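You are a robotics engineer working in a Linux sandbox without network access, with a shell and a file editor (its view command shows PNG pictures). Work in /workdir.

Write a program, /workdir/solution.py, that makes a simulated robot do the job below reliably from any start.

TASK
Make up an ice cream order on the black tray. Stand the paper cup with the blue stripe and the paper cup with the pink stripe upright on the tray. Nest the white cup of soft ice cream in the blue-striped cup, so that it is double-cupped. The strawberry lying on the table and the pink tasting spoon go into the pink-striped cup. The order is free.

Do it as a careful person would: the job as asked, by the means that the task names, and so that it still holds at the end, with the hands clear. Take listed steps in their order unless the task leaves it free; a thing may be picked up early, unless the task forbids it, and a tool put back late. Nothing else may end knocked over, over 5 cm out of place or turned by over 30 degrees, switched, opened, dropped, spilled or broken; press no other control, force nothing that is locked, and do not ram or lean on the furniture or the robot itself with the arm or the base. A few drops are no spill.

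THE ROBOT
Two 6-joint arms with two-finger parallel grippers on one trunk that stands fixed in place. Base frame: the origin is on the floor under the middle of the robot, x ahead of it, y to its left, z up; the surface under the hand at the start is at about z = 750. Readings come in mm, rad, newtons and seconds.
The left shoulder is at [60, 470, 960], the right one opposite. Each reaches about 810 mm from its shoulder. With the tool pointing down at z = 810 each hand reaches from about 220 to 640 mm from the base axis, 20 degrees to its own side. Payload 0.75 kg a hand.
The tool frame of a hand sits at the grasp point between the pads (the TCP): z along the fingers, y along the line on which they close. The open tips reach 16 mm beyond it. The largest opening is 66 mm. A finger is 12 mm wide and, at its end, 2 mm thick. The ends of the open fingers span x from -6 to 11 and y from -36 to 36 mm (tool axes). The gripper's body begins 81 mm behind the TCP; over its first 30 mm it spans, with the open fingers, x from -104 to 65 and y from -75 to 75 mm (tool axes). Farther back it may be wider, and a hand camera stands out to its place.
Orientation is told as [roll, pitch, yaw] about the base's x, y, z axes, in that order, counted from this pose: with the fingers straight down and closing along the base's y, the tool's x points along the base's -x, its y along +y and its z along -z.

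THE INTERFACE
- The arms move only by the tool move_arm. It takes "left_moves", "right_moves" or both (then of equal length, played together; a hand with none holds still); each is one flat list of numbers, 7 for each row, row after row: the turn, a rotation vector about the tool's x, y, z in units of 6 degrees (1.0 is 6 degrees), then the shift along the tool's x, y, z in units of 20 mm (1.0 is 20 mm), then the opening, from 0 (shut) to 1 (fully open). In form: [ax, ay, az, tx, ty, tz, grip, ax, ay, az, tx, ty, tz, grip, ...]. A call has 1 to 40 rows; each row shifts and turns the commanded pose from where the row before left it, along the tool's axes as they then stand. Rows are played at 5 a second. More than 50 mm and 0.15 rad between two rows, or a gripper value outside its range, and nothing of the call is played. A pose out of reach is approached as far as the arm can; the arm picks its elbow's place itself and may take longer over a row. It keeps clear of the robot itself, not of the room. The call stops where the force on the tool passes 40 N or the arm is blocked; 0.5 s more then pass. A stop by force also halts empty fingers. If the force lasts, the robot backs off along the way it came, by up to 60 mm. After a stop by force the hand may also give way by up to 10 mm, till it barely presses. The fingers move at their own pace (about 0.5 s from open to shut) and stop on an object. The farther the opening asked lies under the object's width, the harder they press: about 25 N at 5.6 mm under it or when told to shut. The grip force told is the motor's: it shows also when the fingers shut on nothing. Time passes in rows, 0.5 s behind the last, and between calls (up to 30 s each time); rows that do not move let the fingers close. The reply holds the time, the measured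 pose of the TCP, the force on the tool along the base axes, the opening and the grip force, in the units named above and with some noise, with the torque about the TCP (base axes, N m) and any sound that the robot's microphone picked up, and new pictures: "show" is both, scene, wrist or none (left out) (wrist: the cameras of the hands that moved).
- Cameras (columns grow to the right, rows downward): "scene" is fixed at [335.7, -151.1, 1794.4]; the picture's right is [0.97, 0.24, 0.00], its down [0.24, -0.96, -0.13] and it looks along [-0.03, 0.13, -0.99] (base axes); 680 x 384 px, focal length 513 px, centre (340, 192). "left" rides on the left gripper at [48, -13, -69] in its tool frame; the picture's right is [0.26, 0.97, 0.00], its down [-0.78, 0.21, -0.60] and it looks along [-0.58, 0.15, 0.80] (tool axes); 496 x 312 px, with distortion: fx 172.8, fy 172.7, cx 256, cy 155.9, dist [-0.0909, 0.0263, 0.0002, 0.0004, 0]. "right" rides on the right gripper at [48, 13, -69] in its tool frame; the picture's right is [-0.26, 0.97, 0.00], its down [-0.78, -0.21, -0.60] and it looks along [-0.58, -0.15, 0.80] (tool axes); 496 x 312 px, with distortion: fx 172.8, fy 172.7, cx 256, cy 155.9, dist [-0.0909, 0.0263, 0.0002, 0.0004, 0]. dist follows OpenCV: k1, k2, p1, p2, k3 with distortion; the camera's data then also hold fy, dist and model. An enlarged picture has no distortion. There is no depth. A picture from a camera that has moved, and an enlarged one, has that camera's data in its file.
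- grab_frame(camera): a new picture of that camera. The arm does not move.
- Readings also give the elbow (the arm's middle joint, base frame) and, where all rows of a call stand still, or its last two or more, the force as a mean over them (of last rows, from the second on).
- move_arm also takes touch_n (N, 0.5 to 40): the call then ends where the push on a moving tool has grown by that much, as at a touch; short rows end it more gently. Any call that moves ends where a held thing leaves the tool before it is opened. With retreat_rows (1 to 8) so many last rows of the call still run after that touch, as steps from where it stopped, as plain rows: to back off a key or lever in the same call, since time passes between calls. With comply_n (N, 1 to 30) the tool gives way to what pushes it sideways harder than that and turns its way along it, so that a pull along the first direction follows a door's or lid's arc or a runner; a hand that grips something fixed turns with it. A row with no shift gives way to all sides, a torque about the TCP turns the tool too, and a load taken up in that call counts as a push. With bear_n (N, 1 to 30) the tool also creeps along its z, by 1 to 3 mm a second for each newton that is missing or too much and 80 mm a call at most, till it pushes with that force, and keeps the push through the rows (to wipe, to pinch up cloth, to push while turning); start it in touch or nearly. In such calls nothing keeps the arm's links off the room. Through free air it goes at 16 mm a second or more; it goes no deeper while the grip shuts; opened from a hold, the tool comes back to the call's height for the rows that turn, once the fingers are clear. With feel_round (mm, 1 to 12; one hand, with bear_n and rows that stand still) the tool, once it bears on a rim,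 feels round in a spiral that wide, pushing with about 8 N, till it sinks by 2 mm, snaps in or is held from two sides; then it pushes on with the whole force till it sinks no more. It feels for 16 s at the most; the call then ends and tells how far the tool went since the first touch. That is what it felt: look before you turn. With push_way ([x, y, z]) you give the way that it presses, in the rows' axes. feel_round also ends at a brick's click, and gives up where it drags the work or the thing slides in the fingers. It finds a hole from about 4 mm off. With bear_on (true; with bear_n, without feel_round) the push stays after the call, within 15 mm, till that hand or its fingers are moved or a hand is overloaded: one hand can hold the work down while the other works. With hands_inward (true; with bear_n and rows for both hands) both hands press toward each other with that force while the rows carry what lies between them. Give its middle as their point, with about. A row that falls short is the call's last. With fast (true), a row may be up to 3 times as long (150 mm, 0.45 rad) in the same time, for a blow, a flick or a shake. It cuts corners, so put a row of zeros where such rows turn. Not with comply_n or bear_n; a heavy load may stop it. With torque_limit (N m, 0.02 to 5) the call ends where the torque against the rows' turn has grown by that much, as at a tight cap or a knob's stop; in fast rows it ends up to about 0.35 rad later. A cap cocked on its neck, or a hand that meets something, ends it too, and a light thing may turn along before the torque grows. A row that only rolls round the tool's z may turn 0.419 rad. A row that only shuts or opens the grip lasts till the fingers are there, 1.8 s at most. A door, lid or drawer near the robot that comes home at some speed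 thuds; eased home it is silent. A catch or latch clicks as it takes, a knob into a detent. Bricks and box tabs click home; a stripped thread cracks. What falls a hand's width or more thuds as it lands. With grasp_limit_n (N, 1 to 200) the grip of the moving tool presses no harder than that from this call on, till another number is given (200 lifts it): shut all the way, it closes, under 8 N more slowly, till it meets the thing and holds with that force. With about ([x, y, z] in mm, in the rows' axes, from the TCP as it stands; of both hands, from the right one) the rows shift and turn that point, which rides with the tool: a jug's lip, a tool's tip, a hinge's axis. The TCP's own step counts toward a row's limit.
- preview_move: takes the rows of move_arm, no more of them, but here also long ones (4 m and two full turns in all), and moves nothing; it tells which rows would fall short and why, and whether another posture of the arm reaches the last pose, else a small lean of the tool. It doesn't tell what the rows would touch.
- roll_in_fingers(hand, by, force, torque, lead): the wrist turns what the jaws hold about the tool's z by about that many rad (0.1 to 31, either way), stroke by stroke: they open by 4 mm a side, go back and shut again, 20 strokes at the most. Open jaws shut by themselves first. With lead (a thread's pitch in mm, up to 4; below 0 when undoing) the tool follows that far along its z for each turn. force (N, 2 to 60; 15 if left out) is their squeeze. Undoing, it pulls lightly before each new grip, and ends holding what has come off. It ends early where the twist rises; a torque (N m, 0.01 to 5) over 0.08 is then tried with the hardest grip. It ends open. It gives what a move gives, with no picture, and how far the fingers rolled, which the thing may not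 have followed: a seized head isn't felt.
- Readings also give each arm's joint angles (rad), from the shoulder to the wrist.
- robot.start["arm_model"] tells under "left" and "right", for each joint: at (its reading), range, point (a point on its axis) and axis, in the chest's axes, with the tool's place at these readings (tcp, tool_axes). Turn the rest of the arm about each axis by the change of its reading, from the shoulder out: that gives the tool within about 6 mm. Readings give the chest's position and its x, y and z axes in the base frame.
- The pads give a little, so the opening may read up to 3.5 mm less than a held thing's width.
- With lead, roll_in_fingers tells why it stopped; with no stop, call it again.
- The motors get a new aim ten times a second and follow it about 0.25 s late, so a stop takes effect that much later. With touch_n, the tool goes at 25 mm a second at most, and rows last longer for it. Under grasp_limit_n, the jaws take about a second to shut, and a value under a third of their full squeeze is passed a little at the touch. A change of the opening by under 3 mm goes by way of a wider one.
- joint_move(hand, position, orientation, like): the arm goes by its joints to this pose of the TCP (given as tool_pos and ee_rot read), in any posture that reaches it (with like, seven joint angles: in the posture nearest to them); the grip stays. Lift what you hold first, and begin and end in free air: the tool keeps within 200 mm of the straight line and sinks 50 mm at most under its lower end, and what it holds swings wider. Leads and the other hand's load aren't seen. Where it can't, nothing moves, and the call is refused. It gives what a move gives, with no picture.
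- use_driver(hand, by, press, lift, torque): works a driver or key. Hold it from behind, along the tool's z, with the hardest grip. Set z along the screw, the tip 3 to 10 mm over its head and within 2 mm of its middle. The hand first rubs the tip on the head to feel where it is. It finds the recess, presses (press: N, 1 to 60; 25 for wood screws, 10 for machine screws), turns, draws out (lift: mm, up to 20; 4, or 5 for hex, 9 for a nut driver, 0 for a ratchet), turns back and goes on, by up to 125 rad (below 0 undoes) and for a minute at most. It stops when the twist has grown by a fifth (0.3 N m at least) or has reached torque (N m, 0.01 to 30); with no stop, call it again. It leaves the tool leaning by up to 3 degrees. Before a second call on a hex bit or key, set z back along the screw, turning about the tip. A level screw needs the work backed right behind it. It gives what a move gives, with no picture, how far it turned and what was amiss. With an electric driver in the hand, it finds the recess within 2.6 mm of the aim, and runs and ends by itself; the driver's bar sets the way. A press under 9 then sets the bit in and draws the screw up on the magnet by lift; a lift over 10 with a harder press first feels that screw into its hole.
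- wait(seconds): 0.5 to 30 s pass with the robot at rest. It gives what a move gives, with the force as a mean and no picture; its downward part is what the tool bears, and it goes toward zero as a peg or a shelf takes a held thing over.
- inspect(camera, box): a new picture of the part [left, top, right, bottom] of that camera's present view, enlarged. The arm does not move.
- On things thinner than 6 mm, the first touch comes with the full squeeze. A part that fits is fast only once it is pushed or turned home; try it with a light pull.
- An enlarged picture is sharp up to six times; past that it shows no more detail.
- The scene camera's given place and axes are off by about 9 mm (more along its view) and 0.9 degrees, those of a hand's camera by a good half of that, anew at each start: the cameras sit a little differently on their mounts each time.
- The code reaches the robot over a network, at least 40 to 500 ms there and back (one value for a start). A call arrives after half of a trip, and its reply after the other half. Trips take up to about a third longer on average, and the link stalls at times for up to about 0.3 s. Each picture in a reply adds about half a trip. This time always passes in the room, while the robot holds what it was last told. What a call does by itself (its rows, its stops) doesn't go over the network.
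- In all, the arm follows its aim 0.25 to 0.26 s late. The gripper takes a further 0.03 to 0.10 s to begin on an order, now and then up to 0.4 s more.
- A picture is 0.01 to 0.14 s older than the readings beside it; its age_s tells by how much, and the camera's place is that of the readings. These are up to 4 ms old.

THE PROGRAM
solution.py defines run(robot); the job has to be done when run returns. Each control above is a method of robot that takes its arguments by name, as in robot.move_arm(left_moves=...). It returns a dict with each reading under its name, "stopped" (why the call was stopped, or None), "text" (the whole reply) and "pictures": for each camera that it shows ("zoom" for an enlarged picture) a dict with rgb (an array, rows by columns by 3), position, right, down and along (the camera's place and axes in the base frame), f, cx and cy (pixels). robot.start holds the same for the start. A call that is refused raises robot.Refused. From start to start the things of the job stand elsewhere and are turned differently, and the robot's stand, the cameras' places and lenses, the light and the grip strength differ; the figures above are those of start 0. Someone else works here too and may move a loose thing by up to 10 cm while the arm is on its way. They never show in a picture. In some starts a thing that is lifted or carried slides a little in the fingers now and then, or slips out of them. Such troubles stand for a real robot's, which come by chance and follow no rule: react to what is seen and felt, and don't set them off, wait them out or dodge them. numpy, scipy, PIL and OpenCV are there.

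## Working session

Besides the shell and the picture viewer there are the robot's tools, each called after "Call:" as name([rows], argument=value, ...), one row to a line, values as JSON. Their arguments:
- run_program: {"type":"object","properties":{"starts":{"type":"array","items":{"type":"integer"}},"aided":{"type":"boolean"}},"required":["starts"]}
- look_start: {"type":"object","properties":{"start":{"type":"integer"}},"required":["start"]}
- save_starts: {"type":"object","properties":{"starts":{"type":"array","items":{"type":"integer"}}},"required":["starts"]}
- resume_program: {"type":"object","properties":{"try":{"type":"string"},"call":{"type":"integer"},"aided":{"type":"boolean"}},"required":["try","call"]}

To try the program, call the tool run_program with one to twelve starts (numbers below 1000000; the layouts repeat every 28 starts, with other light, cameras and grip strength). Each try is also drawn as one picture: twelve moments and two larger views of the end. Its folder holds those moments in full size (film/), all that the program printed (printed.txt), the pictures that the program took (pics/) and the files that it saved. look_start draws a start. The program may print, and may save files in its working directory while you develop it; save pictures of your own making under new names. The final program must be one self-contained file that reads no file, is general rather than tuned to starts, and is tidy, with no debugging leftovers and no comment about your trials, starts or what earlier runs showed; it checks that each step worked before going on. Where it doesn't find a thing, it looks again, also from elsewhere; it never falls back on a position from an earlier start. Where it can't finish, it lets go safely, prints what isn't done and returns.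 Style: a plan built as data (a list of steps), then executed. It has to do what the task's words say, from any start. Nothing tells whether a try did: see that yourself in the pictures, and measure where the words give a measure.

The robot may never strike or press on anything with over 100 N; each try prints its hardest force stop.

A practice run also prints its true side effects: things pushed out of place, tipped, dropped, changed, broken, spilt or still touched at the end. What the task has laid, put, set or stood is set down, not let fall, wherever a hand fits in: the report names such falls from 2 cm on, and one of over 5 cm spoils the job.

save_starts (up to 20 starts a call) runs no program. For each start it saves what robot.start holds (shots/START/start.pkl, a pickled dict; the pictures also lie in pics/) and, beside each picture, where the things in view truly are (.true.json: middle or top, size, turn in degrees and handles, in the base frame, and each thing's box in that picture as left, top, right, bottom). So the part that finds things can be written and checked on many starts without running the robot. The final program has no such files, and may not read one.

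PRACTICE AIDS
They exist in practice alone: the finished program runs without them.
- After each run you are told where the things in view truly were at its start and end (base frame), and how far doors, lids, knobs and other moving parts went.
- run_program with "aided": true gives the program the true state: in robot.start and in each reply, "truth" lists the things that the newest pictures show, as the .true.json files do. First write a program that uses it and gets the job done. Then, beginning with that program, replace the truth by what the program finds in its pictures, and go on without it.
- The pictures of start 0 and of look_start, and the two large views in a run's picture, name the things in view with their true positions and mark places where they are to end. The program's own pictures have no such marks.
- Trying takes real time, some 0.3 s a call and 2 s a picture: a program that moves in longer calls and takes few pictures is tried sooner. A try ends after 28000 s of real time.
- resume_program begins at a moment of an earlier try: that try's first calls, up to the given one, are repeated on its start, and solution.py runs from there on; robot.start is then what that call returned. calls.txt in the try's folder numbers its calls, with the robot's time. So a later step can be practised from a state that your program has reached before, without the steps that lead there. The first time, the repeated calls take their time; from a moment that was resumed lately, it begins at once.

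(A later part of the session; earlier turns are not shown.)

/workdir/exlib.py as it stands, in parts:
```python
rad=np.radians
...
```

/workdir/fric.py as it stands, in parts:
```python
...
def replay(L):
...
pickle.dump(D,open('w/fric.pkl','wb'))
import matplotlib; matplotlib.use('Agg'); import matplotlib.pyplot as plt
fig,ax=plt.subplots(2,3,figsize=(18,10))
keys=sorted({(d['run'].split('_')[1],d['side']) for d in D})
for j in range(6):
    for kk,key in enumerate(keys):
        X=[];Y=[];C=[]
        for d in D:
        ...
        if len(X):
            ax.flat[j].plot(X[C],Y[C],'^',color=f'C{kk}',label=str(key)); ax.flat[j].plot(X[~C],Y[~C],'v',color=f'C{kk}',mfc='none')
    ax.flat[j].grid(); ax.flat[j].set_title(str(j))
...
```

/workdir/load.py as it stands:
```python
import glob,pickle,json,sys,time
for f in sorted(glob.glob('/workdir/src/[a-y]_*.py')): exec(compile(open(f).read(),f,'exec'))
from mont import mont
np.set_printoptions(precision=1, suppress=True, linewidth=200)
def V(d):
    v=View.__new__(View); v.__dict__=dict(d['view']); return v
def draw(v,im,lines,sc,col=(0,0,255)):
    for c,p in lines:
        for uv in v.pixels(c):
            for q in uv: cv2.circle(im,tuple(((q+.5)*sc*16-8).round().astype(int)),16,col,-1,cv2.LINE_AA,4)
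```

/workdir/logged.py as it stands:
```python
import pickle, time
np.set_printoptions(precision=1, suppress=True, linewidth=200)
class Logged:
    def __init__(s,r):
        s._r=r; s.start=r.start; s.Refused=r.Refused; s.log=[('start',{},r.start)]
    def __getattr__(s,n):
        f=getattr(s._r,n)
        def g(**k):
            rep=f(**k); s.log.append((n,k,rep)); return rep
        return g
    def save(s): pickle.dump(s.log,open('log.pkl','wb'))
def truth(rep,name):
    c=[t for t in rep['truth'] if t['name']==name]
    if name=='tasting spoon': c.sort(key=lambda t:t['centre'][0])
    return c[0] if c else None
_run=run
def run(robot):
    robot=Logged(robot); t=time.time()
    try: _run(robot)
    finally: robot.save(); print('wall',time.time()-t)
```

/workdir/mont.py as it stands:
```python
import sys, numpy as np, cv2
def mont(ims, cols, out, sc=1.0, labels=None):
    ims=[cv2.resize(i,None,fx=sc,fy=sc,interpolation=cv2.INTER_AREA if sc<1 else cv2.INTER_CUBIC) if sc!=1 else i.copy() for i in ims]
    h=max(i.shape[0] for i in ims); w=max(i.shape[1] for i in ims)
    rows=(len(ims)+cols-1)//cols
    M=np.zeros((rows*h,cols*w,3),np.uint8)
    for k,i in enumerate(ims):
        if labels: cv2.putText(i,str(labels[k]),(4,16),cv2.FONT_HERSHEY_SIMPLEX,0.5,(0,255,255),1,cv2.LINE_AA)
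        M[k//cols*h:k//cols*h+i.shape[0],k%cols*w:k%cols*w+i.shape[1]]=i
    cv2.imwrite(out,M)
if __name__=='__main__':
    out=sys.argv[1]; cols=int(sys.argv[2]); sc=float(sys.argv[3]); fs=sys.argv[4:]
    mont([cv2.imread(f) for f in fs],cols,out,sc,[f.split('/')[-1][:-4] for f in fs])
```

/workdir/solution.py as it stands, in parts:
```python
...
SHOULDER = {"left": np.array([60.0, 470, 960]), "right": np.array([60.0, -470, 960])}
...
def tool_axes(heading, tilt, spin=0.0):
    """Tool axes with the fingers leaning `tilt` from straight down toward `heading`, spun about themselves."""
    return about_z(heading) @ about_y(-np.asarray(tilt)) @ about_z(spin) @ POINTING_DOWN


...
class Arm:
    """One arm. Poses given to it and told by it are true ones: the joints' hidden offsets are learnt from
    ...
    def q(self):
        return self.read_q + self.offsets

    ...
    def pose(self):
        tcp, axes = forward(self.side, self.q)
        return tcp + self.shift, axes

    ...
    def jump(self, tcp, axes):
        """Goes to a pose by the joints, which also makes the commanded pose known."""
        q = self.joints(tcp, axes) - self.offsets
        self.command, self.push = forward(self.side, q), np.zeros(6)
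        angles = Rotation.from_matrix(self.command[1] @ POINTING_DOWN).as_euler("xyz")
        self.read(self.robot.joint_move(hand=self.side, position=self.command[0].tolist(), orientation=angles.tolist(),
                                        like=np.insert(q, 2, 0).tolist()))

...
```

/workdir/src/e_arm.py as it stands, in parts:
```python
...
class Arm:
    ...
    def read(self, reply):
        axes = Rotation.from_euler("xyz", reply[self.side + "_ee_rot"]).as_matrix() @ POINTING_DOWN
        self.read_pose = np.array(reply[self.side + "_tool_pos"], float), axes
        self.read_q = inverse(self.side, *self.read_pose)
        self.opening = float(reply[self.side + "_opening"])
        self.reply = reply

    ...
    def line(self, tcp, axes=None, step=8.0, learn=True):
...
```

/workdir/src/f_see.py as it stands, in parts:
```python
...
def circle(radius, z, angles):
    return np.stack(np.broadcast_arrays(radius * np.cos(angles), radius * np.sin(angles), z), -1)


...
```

View /workdir/w/m1.png

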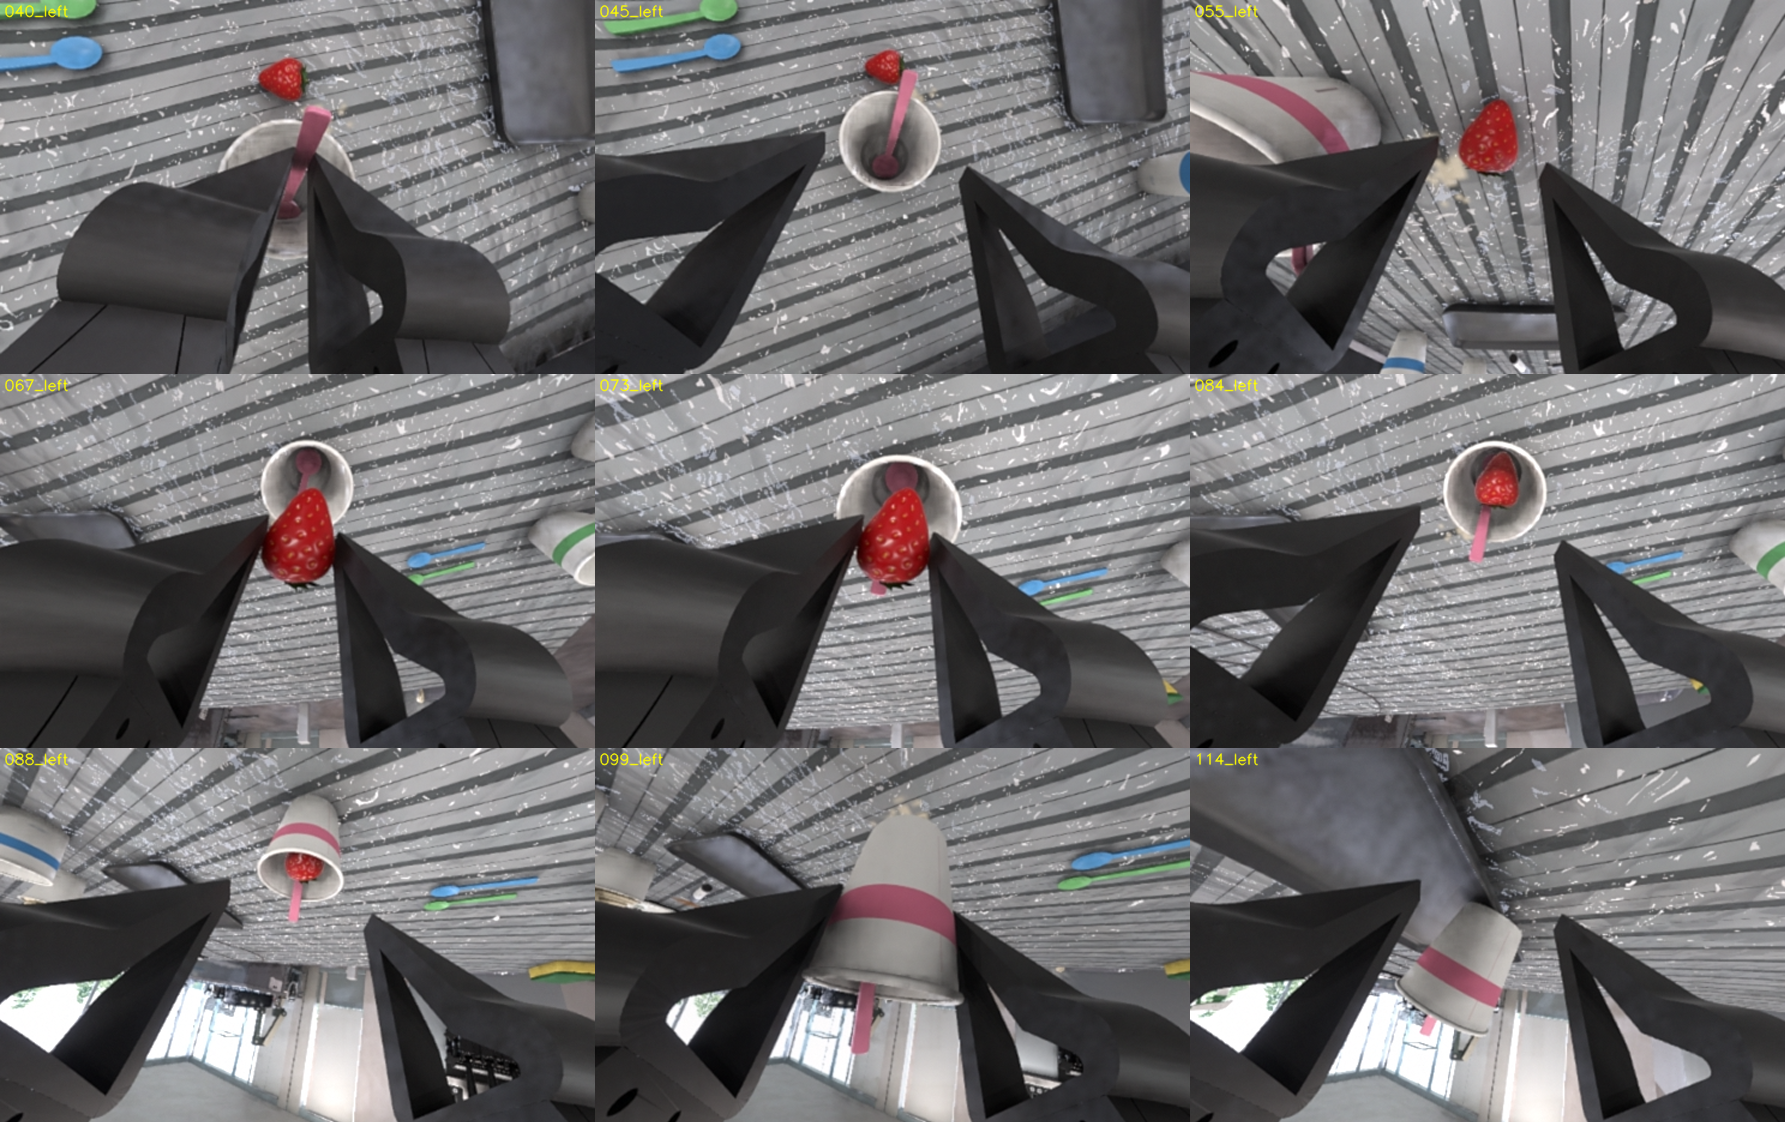

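```bash
cd /workdir; cat > plot.py <<'E'
import numpy as np, cv2
COL=[(200,0,0),(0,140,0),(0,0,220),(180,0,180),(0,150,200),(150,150,0),(90,90,90),(0,0,0)]
def scatter(series,title='',w=600,h=420):
    im=np.full((h,w,3),255,np.uint8)
    X=np.concatenate([s[0] for s in series]); Y=np.concatenate([s[1] for s in series])
    x0,x1,y0,y1=X.min(),X.max()+1e-6,Y.min(),Y.max()+1e-6
    px=lambda x:int(45+(x-x0)/(x1-x0)*(w-60)); py=lambda y:int(h-25-(y-y0)/(y1-y0)*(h-50))
    def ticks(a,b):
        s=10**np.floor(np.log10((b-a)/4)); s*=min([1,2,5,10],key=lambda m:abs((b-a)/(s*m)-7)); return np.arange(np.ceil(a/s)*s,b,s)
    for t in ticks(x0,x1): cv2.line(im,(px(t),20),(px(t),h-20),(220,)*3); cv2.putText(im,f'{t:.3g}',(px(t)-12,h-6),0,0.4,(0,0,0))
    for t in ticks(y0,y1): cv2.line(im,(40,py(t)),(w-10,py(t)),(220,)*3); cv2.putText(im,f'{t:.3g}',(2,py(t)+4),0,0.4,(0,0,0))
    for x,y,c,m in series:
        for a,b in zip(x,y): cv2.circle(im,(px(a),py(b)),3,COL[c%8],-1 if m else 1,cv2.LINE_AA)
    cv2.putText(im,title,(60,14),0,0.5,(0,0,0)); return im
E
python - <<'E'
s=open('fric.py').read()
s=s.replace("import matplotlib; matplotlib.use('Agg'); import matplotlib.pyplot as plt\nfig,ax=plt.subplots(2,3,figsize=(18,10))","from plot import scatter\nims=[]")
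s=s.replace("for j in range(6):\n","for j in range(6):\n    ser=[]\n")
s=s[:s.index("            ax.flat[j].plot")]+"            ser+=[(X[C],Y[C],kk,1),(X[~C],Y[~C],kk,0)]\n    ims.append(scatter(ser,str(j)))\nprint(keys); mont(ims,3,'w/m1.png')\n"
open('fric.py','w').write(s)
E
python fric.py
```

```text
[('start5', 'left'), ('start5', 'right')]
```

View /workdir/w/m1.png

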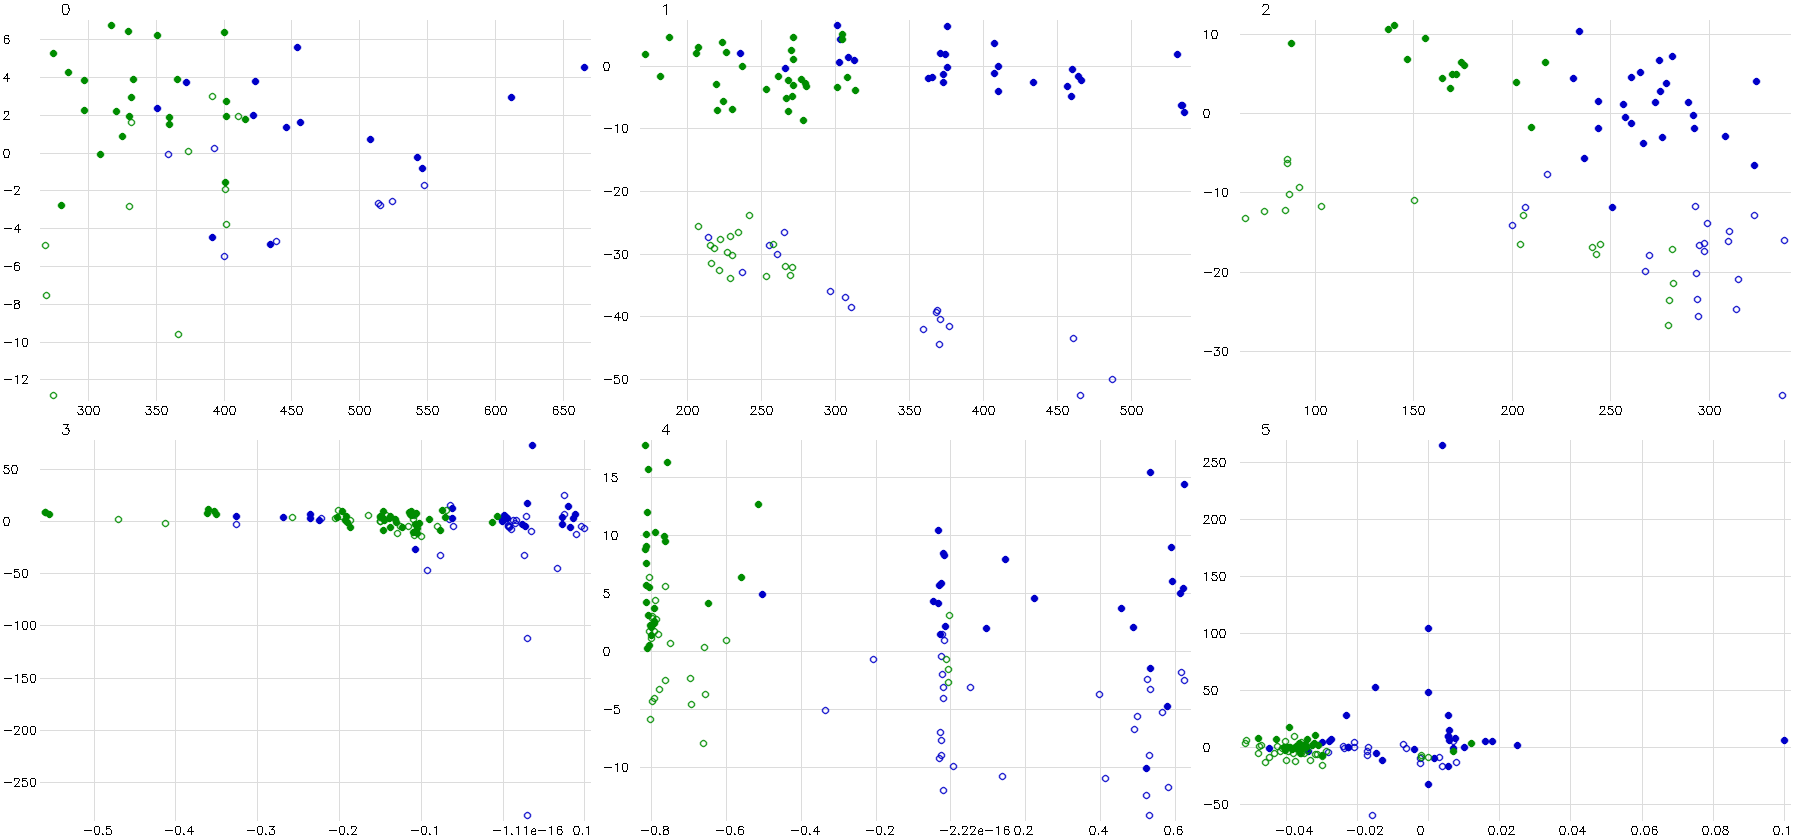

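```bash
cd /workdir; cat > ex8.py <<'E'
def run(robot):
    A=Arm(robot,'left'); A.jump(np.array([300.,500,1050]),tool_axes(0,0))
    h=rad(-23); R=tool_axes(h,rad(30)); f=np.array([np.cos(h),np.sin(h),0])
    def at(span,z): return SHOULDER['left']+span*f+[0,0,z]+200*R[:,2]
    A.jump(at(500,60),R)
    for span,z in ((540,60),(560,60),(575,60),(585,60),(592,60),(598,60),(598,30),(598,60),(590,60),(590,20),(590,60),(560,60),(500,60)):
        try:
            A.line(at(np.sqrt(span**2-z**2),z),R,8)
        except Trouble as e: print(e, A.reply['text'][:900])
        print(span,z,A.pose[0]-at(np.sqrt(span**2-z**2),z),A.reply['left_contact_force'],np.linalg.norm(A.reply['left_contact_force']).round(),A.q[2].round(2))
E
cat src/[a-f]_*.py exlib.py ex8.py logged.py > solution.py
```

```text
(no output)
```

Call:
run_program(starts=[1,15], aided=true)

```text
start 1: the program ran to its end; ended at 23 s after 15 calls; force stops 0; side effects: none; picture: runs/011_start1/film.png
truly, at the start (base frame, mm): blue striped paper cup middle [300.0, -61.0, 786.0], turned 7.0 degrees; serving tray middle [594.0, -58.0, 758.0], turned 93.0 degrees; small white ice cream cup middle [351.0, -241.0, 804.0], turned -35.0 degrees; pink striped paper cup middle [416.0, 267.0, 786.0], turned -104.0 degrees; strawberry middle [684.0, 205.0, 765.0], turned 6.0 degrees; tasting spoon middle [411.0, 159.0, 752.0], turned -40.0 degrees; marker pen middle [500.0, -270.0, 759.0], turned -85.0 degrees; data lead plug middle [578.0, -315.0, 753.0], turned -165.0 degrees
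truly, at the end (base frame, mm): blue striped paper cup middle [300.0, -61.0, 786.0], turned 7.0 degrees; serving tray middle [594.0, -58.0, 758.0], turned 93.0 degrees; small white ice cream cup middle [351.0, -241.0, 804.0], turned -35.0 degrees; pink striped paper cup middle [416.0, 267.0, 786.0], turned -104.0 degrees; strawberry middle [684.0, 205.0, 765.0], turned 6.0 degrees; tasting spoon middle [411.0, 159.0, 752.0], turned -40.0 degrees; tasting spoon middle [657.0, 445.0, 752.0], turned -85.0 degrees; tasting spoon middle [621.0, 453.0, 752.0], turned -89.0 degrees; marker pen middle [500.0, -270.0, 759.0], turned -85.0 degrees; green striped paper cup middle [615.0, 590.0, 786.0], turned 160.0 degrees; paper cup middle [505.0, 590.0, 786.0], turned -40.0 degrees; data lead plug middle [578.0, -315.0, 753.0], turned -165.0 degrees
540 60 [-1.5  0.6 -6.7] [-20.3, 9.4, 1.8] 22.0 1.14
560 60 [-2.   0.7 -4.7] [-23.6, 10.8, 0.5] 26.0 0.99
575 60 [-1.5  0.4 -3. ] [-26.5, 11.1, 0.4] 29.0 0.85
585 60 [ 0.3 -0.6 -0.6] [-29.6, 13.4, -0.4] 32.0 0.72
592 60 [-0.4 -0.3 -1.1] [-30.3, 14.2, -0.4] 33.0 0.62
598 60 [ 0.1  0.2 -1.6] [-31.1, 13.7, 0.0] 34.0 0.54
598 30 [ 1.1 -0.3 -2.4] [-31.0, 13.0, 0.8] 34.0 0.51
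598 60 [ -5.7   2.3 -25.6] [-1.3, 1.0, -7.4] 8.0 0.54
590 60 [ -4.1   1.3 -16.7] [35.4, -14.9, -4.6] 39.0 0.66
590 20 [-0.7 -0.6 -1.3] [-8.7, 3.5, 4.5] 10.0 0.66
590 60 [ -2.3  -0.3 -14.5] [8.6, -3.8, -7.3] 12.0 0.63
560 60 [-1.1 -0.6 -8. ] [28.3, -11.7, -4.7] 31.0 0.97
500 60 [-2.4 -0.6 -4. ] [20.3, -9.0, -4.8] 23.0 1.4
wall 30.36656427383423

start 15: the program ran to its end; ended at 21 s after 15 calls; force stops 2, the hardest at 40 N; side effects: none; picture: runs/011_start15/film.png
truly, at the start (base frame, mm): blue striped paper cup middle [290.0, -203.0, 786.0], turned 135.0 degrees; serving tray middle [615.0, -126.0, 758.0], turned 107.0 degrees; small white ice cream cup middle [440.0, -367.0, 804.0], turned -127.0 degrees; pink striped paper cup middle [497.0, 72.0, 786.0], turned 30.0 degrees; strawberry middle [676.0, 202.0, 765.0], turned 59.0 degrees; tasting spoon middle [302.0, 119.0, 752.0], turned -158.0 degrees; marker pen middle [550.0, -320.0, 759.0], turned -85.0 degrees; data lead plug middle [628.0, -365.0, 753.0], turned -165.0 degrees
truly, at the end (base frame, mm): blue striped paper cup middle [290.0, -203.0, 786.0], turned 135.0 degrees; serving tray middle [615.0, -126.0, 758.0], turned 107.0 degrees; small white ice cream cup middle [440.0, -367.0, 804.0], turned -127.0 degrees; pink striped paper cup middle [497.0, 72.0, 786.0], turned 30.0 degrees; strawberry middle [676.0, 202.0, 765.0], turned 59.0 degrees; tasting spoon middle [302.0, 119.0, 752.0], turned -158.0 degrees; tasting spoon middle [671.0, 403.0, 752.0], turned -89.0 degrees; tasting spoon middle [707.0, 395.0, 752.0], turned -85.0 degrees; paper cup middle [555.0, 540.0, 786.0], turned -40.0 degrees; green striped paper cup middle [665.0, 540.0, 786.0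], turned 160.0 degrees; marker pen middle [550.0, -320.0, 759.0], turned -85.0 degrees; data lead plug middle [628.0, -365.0, 753.0], turned -165.0 degrees; paper cup middle [560.0, 640.0, 786.0], turned -90.0 degrees; paper cup middle [670.0, 640.0, 786.0], turned 110.0 degrees
. ] [34.7, -13.7, -6.1] 38.0 0.54
the left arm stopped short: stopped in row 2 (left hand): the force on the tool passed its limit at 40 N (the readings are from after the stop); the commanded pose is now the measured one clock: 14.5
left_tool_pos: [694.4, 201.7, 828.8]
left_ee_rot: [0.003, -0.494, -0.407]
left_contact_force: [-31.8, 12.7, 0.9]
left_ft_torque: [-0.1, -0.35, 0.05]
left_opening: 65.9
left_gripper_force: 0.0
left_joint angles: [0.4, 1.121, 0.0, 0.559, 0.0, 0.969, -0.005]
left_elbow: [331.6, 354.9, 1038.7]
right_tool_pos: [416.0, -292.5, 1061.8]
right_ee_rot: [-0.005, 0.01, 0.0]
right_contact_force: [-0.6, 0.5, -0.6]
right_ft_torque: [-0.04, -0.01, -0.02]
right_opening: 66.1
right_gripper_force: 0.0
right_joint angles: [0.463, 0.14, 0.0, 1.389, 0.0, 1.625, 0.461]
right_elbow: [152.3, -424.9, 1248.5]
left joints allow a turn about the tool's z of: [2.967, -2.967]
chest position: [0.2, 0.1, 960.0]
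chest axes: [[1.0, 0.0, 0.0], [0.0, 1.0, 0.0], [0.0, 0.0, 1.0]]
stops so far: 1, the hardest at 40 N
stopped in row 2 (left hand): the force on the tool passed its limit at 40 N (the readings are from
590 60 [  2.1   0.1 -18. ] [-31.8, 12.7, 0.9] 34.0 0.57
the left arm stopped short: stopped in row 3 (left hand): the force on the tool passed its limit at 40 N (the readings are from after the stop); the commanded pose is now the measured one clock: 15.8
left_tool_pos: [694.6, 201.9, 807.7]
left_ee_rot: [0.004, -0.508, -0.405]
left_contact_force: [-0.6, -0.7, -2.0]
left_ft_torque: [-0.13, -0.39, 0.02]
left_opening: 65.9
left_gripper_force: 0.1
left_joint angles: [0.4, 1.127, 0.0, 0.618, -0.002, 0.89, -0.003]
left_elbow: [335.7, 353.9, 1037.1]
right_tool_pos: [416.1, -292.5, 1061.8]
right_ee_rot: [-0.005, 0.01, 0.0]
right_contact_force: [-0.1, 0.2, 0.1]
right_ft_torque: [-0.02, -0.02, -0.04]
right_opening: 66.1
right_gripper_force: 0.1
right_joint angles: [0.463, 0.14, 0.0, 1.389, 0.0, 1.625, 0.461]
right_elbow: [152.3, -424.9, 1248.5]
left joints allow a turn about the tool's z of: [2.967, -2.967]
chest position: [0.2, 0.1, 960.0]
chest axes: [[1.0, 0.0, 0.0], [0.0, 1.0, 0.0], [0.0, 0.0, 1.0]]
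stops so far: 2, the hardest at 40 N
stopped in row 3 (left hand): the force on the tool passed its limit at 40 N (the readings are fr
590 20 [-0.2  1.4  0.9] [-0.6, -0.7, -2.0] 2.0 0.63
590 60 [-1.2  1.3  1.8] [15.6, -6.7, -6.2] 18.0 0.64
560 60 [ 0.1 -0.2  6.8] [29.9, -13.1, -2.4] 33.0 0.98
500 60 [0.  0.2 6.3] [21.2, -9.4, -4.9] 24.0 1.4
wall 28.533994674682617
```

```bash
cd /workdir; grep -E "^5[0-9][0-9] " runs/011_start15/printed.txt; python - <<'E'
from load import *
import re
exec(open('fric.py').read().split('D=[]')[0])
np.set_printoptions(precision=1,suppress=True)
for r in ('011_start1','011_start15'):
    L=pickle.load(open(f'runs/{r}/log.pkl','rb'))
    for d in replay(L):
        if d['n']: print(r,d['n'],d['q'][1:3].round(2),'dq',d['dq'][1:3]*1000,'trail',d['trail']*1000)
E
python - <<'E'
import sys; sys.path.insert(0,'/workdir')
import os; os.chdir('/workdir')
from load import *
import collections
C=collections.defaultdict(list)
for i in range(28):
    for c in ('scene','left','right'):
        for t in json.load(open(f'shots/{i}/pics/000_{c}.true.json'))['things']:
            C[t['name']].append((*t['centre'][:2],t['foot_top_z'][1]))
for n,v in C.items():
    v=np.array(v); print(n,len(v),v.min(0),v.max(0))
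E
```

```text
540 60 [-1.7  2.2 -7.5] [-23.7, 10.4, 0.3] 26.0 1.14
560 60 [-1.8  0.5 -4.9] [-25.9, 10.2, 1.7] 28.0 0.98
575 60 [-1.4  1.2 -2.8] [-29.5, 11.6, -0.4] 32.0 0.85
585 60 [-1.3  1.5 -3.4] [-31.6, 13.7, -0.1] 34.0 0.74
592 60 [-0.7  1.4 -3.3] [-35.3, 14.8, -0.4] 38.0 0.63
598 60 [-0.9  1.5 -2.3] [-33.0, 13.7, -0.1] 36.0 0.53
598 30 [1.9 0.6 0.5] [-25.9, 11.2, 3.4] 28.0 0.51
598 60 [ -3.6   3.  -21. ] [34.7, -13.7, -6.1] 38.0 0.54
590 60 [  2.1   0.1 -18. ] [-31.8, 12.7, 0.9] 34.0 0.57
590 20 [-0.2  1.4  0.9] [-0.6, -0.7, -2.0] 2.0 0.63
590 60 [-1.2  1.3  1.8] [15.6, -6.7, -6.2] 18.0 0.64
560 60 [ 0.1 -0.2  6.8] [29.9, -13.1, -2.4] 33.0 0.98
500 60 [0.  0.2 6.3] [21.2, -9.4, -4.9] 24.0 1.4
011_start1 6 [0.8 1.1] dq [ 131.3 -255.3] trail [ 1.5 -8.6 -9.2  0.5 -3.8  0.9]
011_start1 3 [0.9 1. ] dq [  74.2 -148.8] trail [  1.8  -5.8 -16.5  -1.2  -1.3   4.2]
011_start1 3 [0.9 0.8] dq [  70.2 -141.3] trail [  1.7  -4.8 -20.   -1.2  -0.1   3.9]
011_start1 2 [1.  0.7] dq [  63. -130.] trail [ 2.  -9.8 -7.7 -3.9 -5.7  5.9]
011_start1 1 [1.1 0.6] dq [ 47.9 -93.4] trail [  2.3 -10.8  -7.4  -7.1  -7.9   8.5]
011_start1 1 [1.1 0.5] dq [ 41.9 -78.4] trail [  1.4  -1.1 -32.5  -0.8  14.8   4.4]
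011_start1 4 [1.2 0.5] dq [ 66.6 -30.4] trail [  1.6 -13.5  -7.    1.2  -0.9   5.8]
011_start1 5 [1.1 0.5] dq [-32.4  28. ] trail [  1.7 -54.4 -17.8  -0.4   6.6   7.2]
011_start1 4 [1.1 0.7] dq [-72.1 116.1] trail [  0.9 -56.    3.6   1.1 -11.2   3.9]
011_start1 4 [1.1 0.7] dq [45.5  2.4] trail [ 1.2 -9.8 -4.4 -3.1 -5.4  5.1]
011_start1 6 [1.1 0.6] dq [-36.9 -25.2] trail [  0.7 -69.6  11.5  -5.4 -14.4   4.1]
011_start1 4 [0.9 1. ] dq [-181.4  338.7] trail [  1.  -59.1  11.9  -6.4 -11.8   5.3]
011_start1 8 [0.7 1.4] dq [-230.4  427.7] trail [ -1.8 -52.5   5.1   2.5 -12.4  -4.2]
011_start15 6 [0.8 1.1] dq [ 132.  -258.3] trail [  0.7  -8.3 -11.6   9.8  -4.7  -9.6]
011_start15 3 [0.9 1. ] dq [  76.  -153.3] trail [  1.3  -7.2 -15.6  -4.9  -2.5   6.2]
011_start15 3 [0.9 0.8] dq [  64.2 -129.6] trail [  1.2  -1.  -29.7  -3.3   8.1   7.9]
011_start15 2 [1.  0.7] dq [  57.  -109.7] trail [  1.7   2.3 -39.7  -3.7  16.3   8.6]
011_start15 2 [1.1 0.6] dq [  58.1 -116.6] trail [  1.8  -3.7 -25.7  -2.2   5.9   7.5]
011_start15 1 [1.1 0.5] dq [  49.9 -102.3] trail [  1.9  -1.9 -30.2  -2.2   4.8   7.5]
011_start15 4 [1.2 0.5] dq [ 56.1 -16.7] trail [  2.4  -7.6 -16.1  -1.9  -5.2   8.5]
011_start15 4 [1.1 0.5] dq [-34.4  28.9] trail [  2.5 -49.6 -13.5  -0.9  15.5   7. ]
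011_start15 5 [1.1 0.6] dq [-74.2   9.8] trail [  1.3 -37.9  24.9   1.  -20.9   5.7]
011_start15 4 [0.9 1. ] dq [-180.9  342.3] trail [  1.4 -25.4  11.9  -4.9 -14.7   7.1]
011_start15 8 [0.7 1.4] dq [-221.9  423.6] trail [  2.3 -17.3   6.8 -12.  -12.   14.4]
blue striped paper cup 84 [ 223. -243.  821.] [418. 136. 821.]
serving tray 84 [ 440. -155.  766.] [650. 130. 766.]
small white ice cream cup 84 [ 234. -367.  858.] [440. -78. 858.]
pink striped paper cup 84 [261.  72. 821.] [537. 369. 821.]
strawberry 84 [ 480. -137.  779.] [685. 401. 779.]
tasting spoon 108 [207. -69. 755.] [671. 403. 755.]
marker pen 81 [ 450. -470.  768.] [ 550. -120.  768.]
data lead plug 51 [ 528. -515.  757.] [ 628. -215.  757.]
paper cup 6 [455. 540. 821.] [455. 540. 821.]
```

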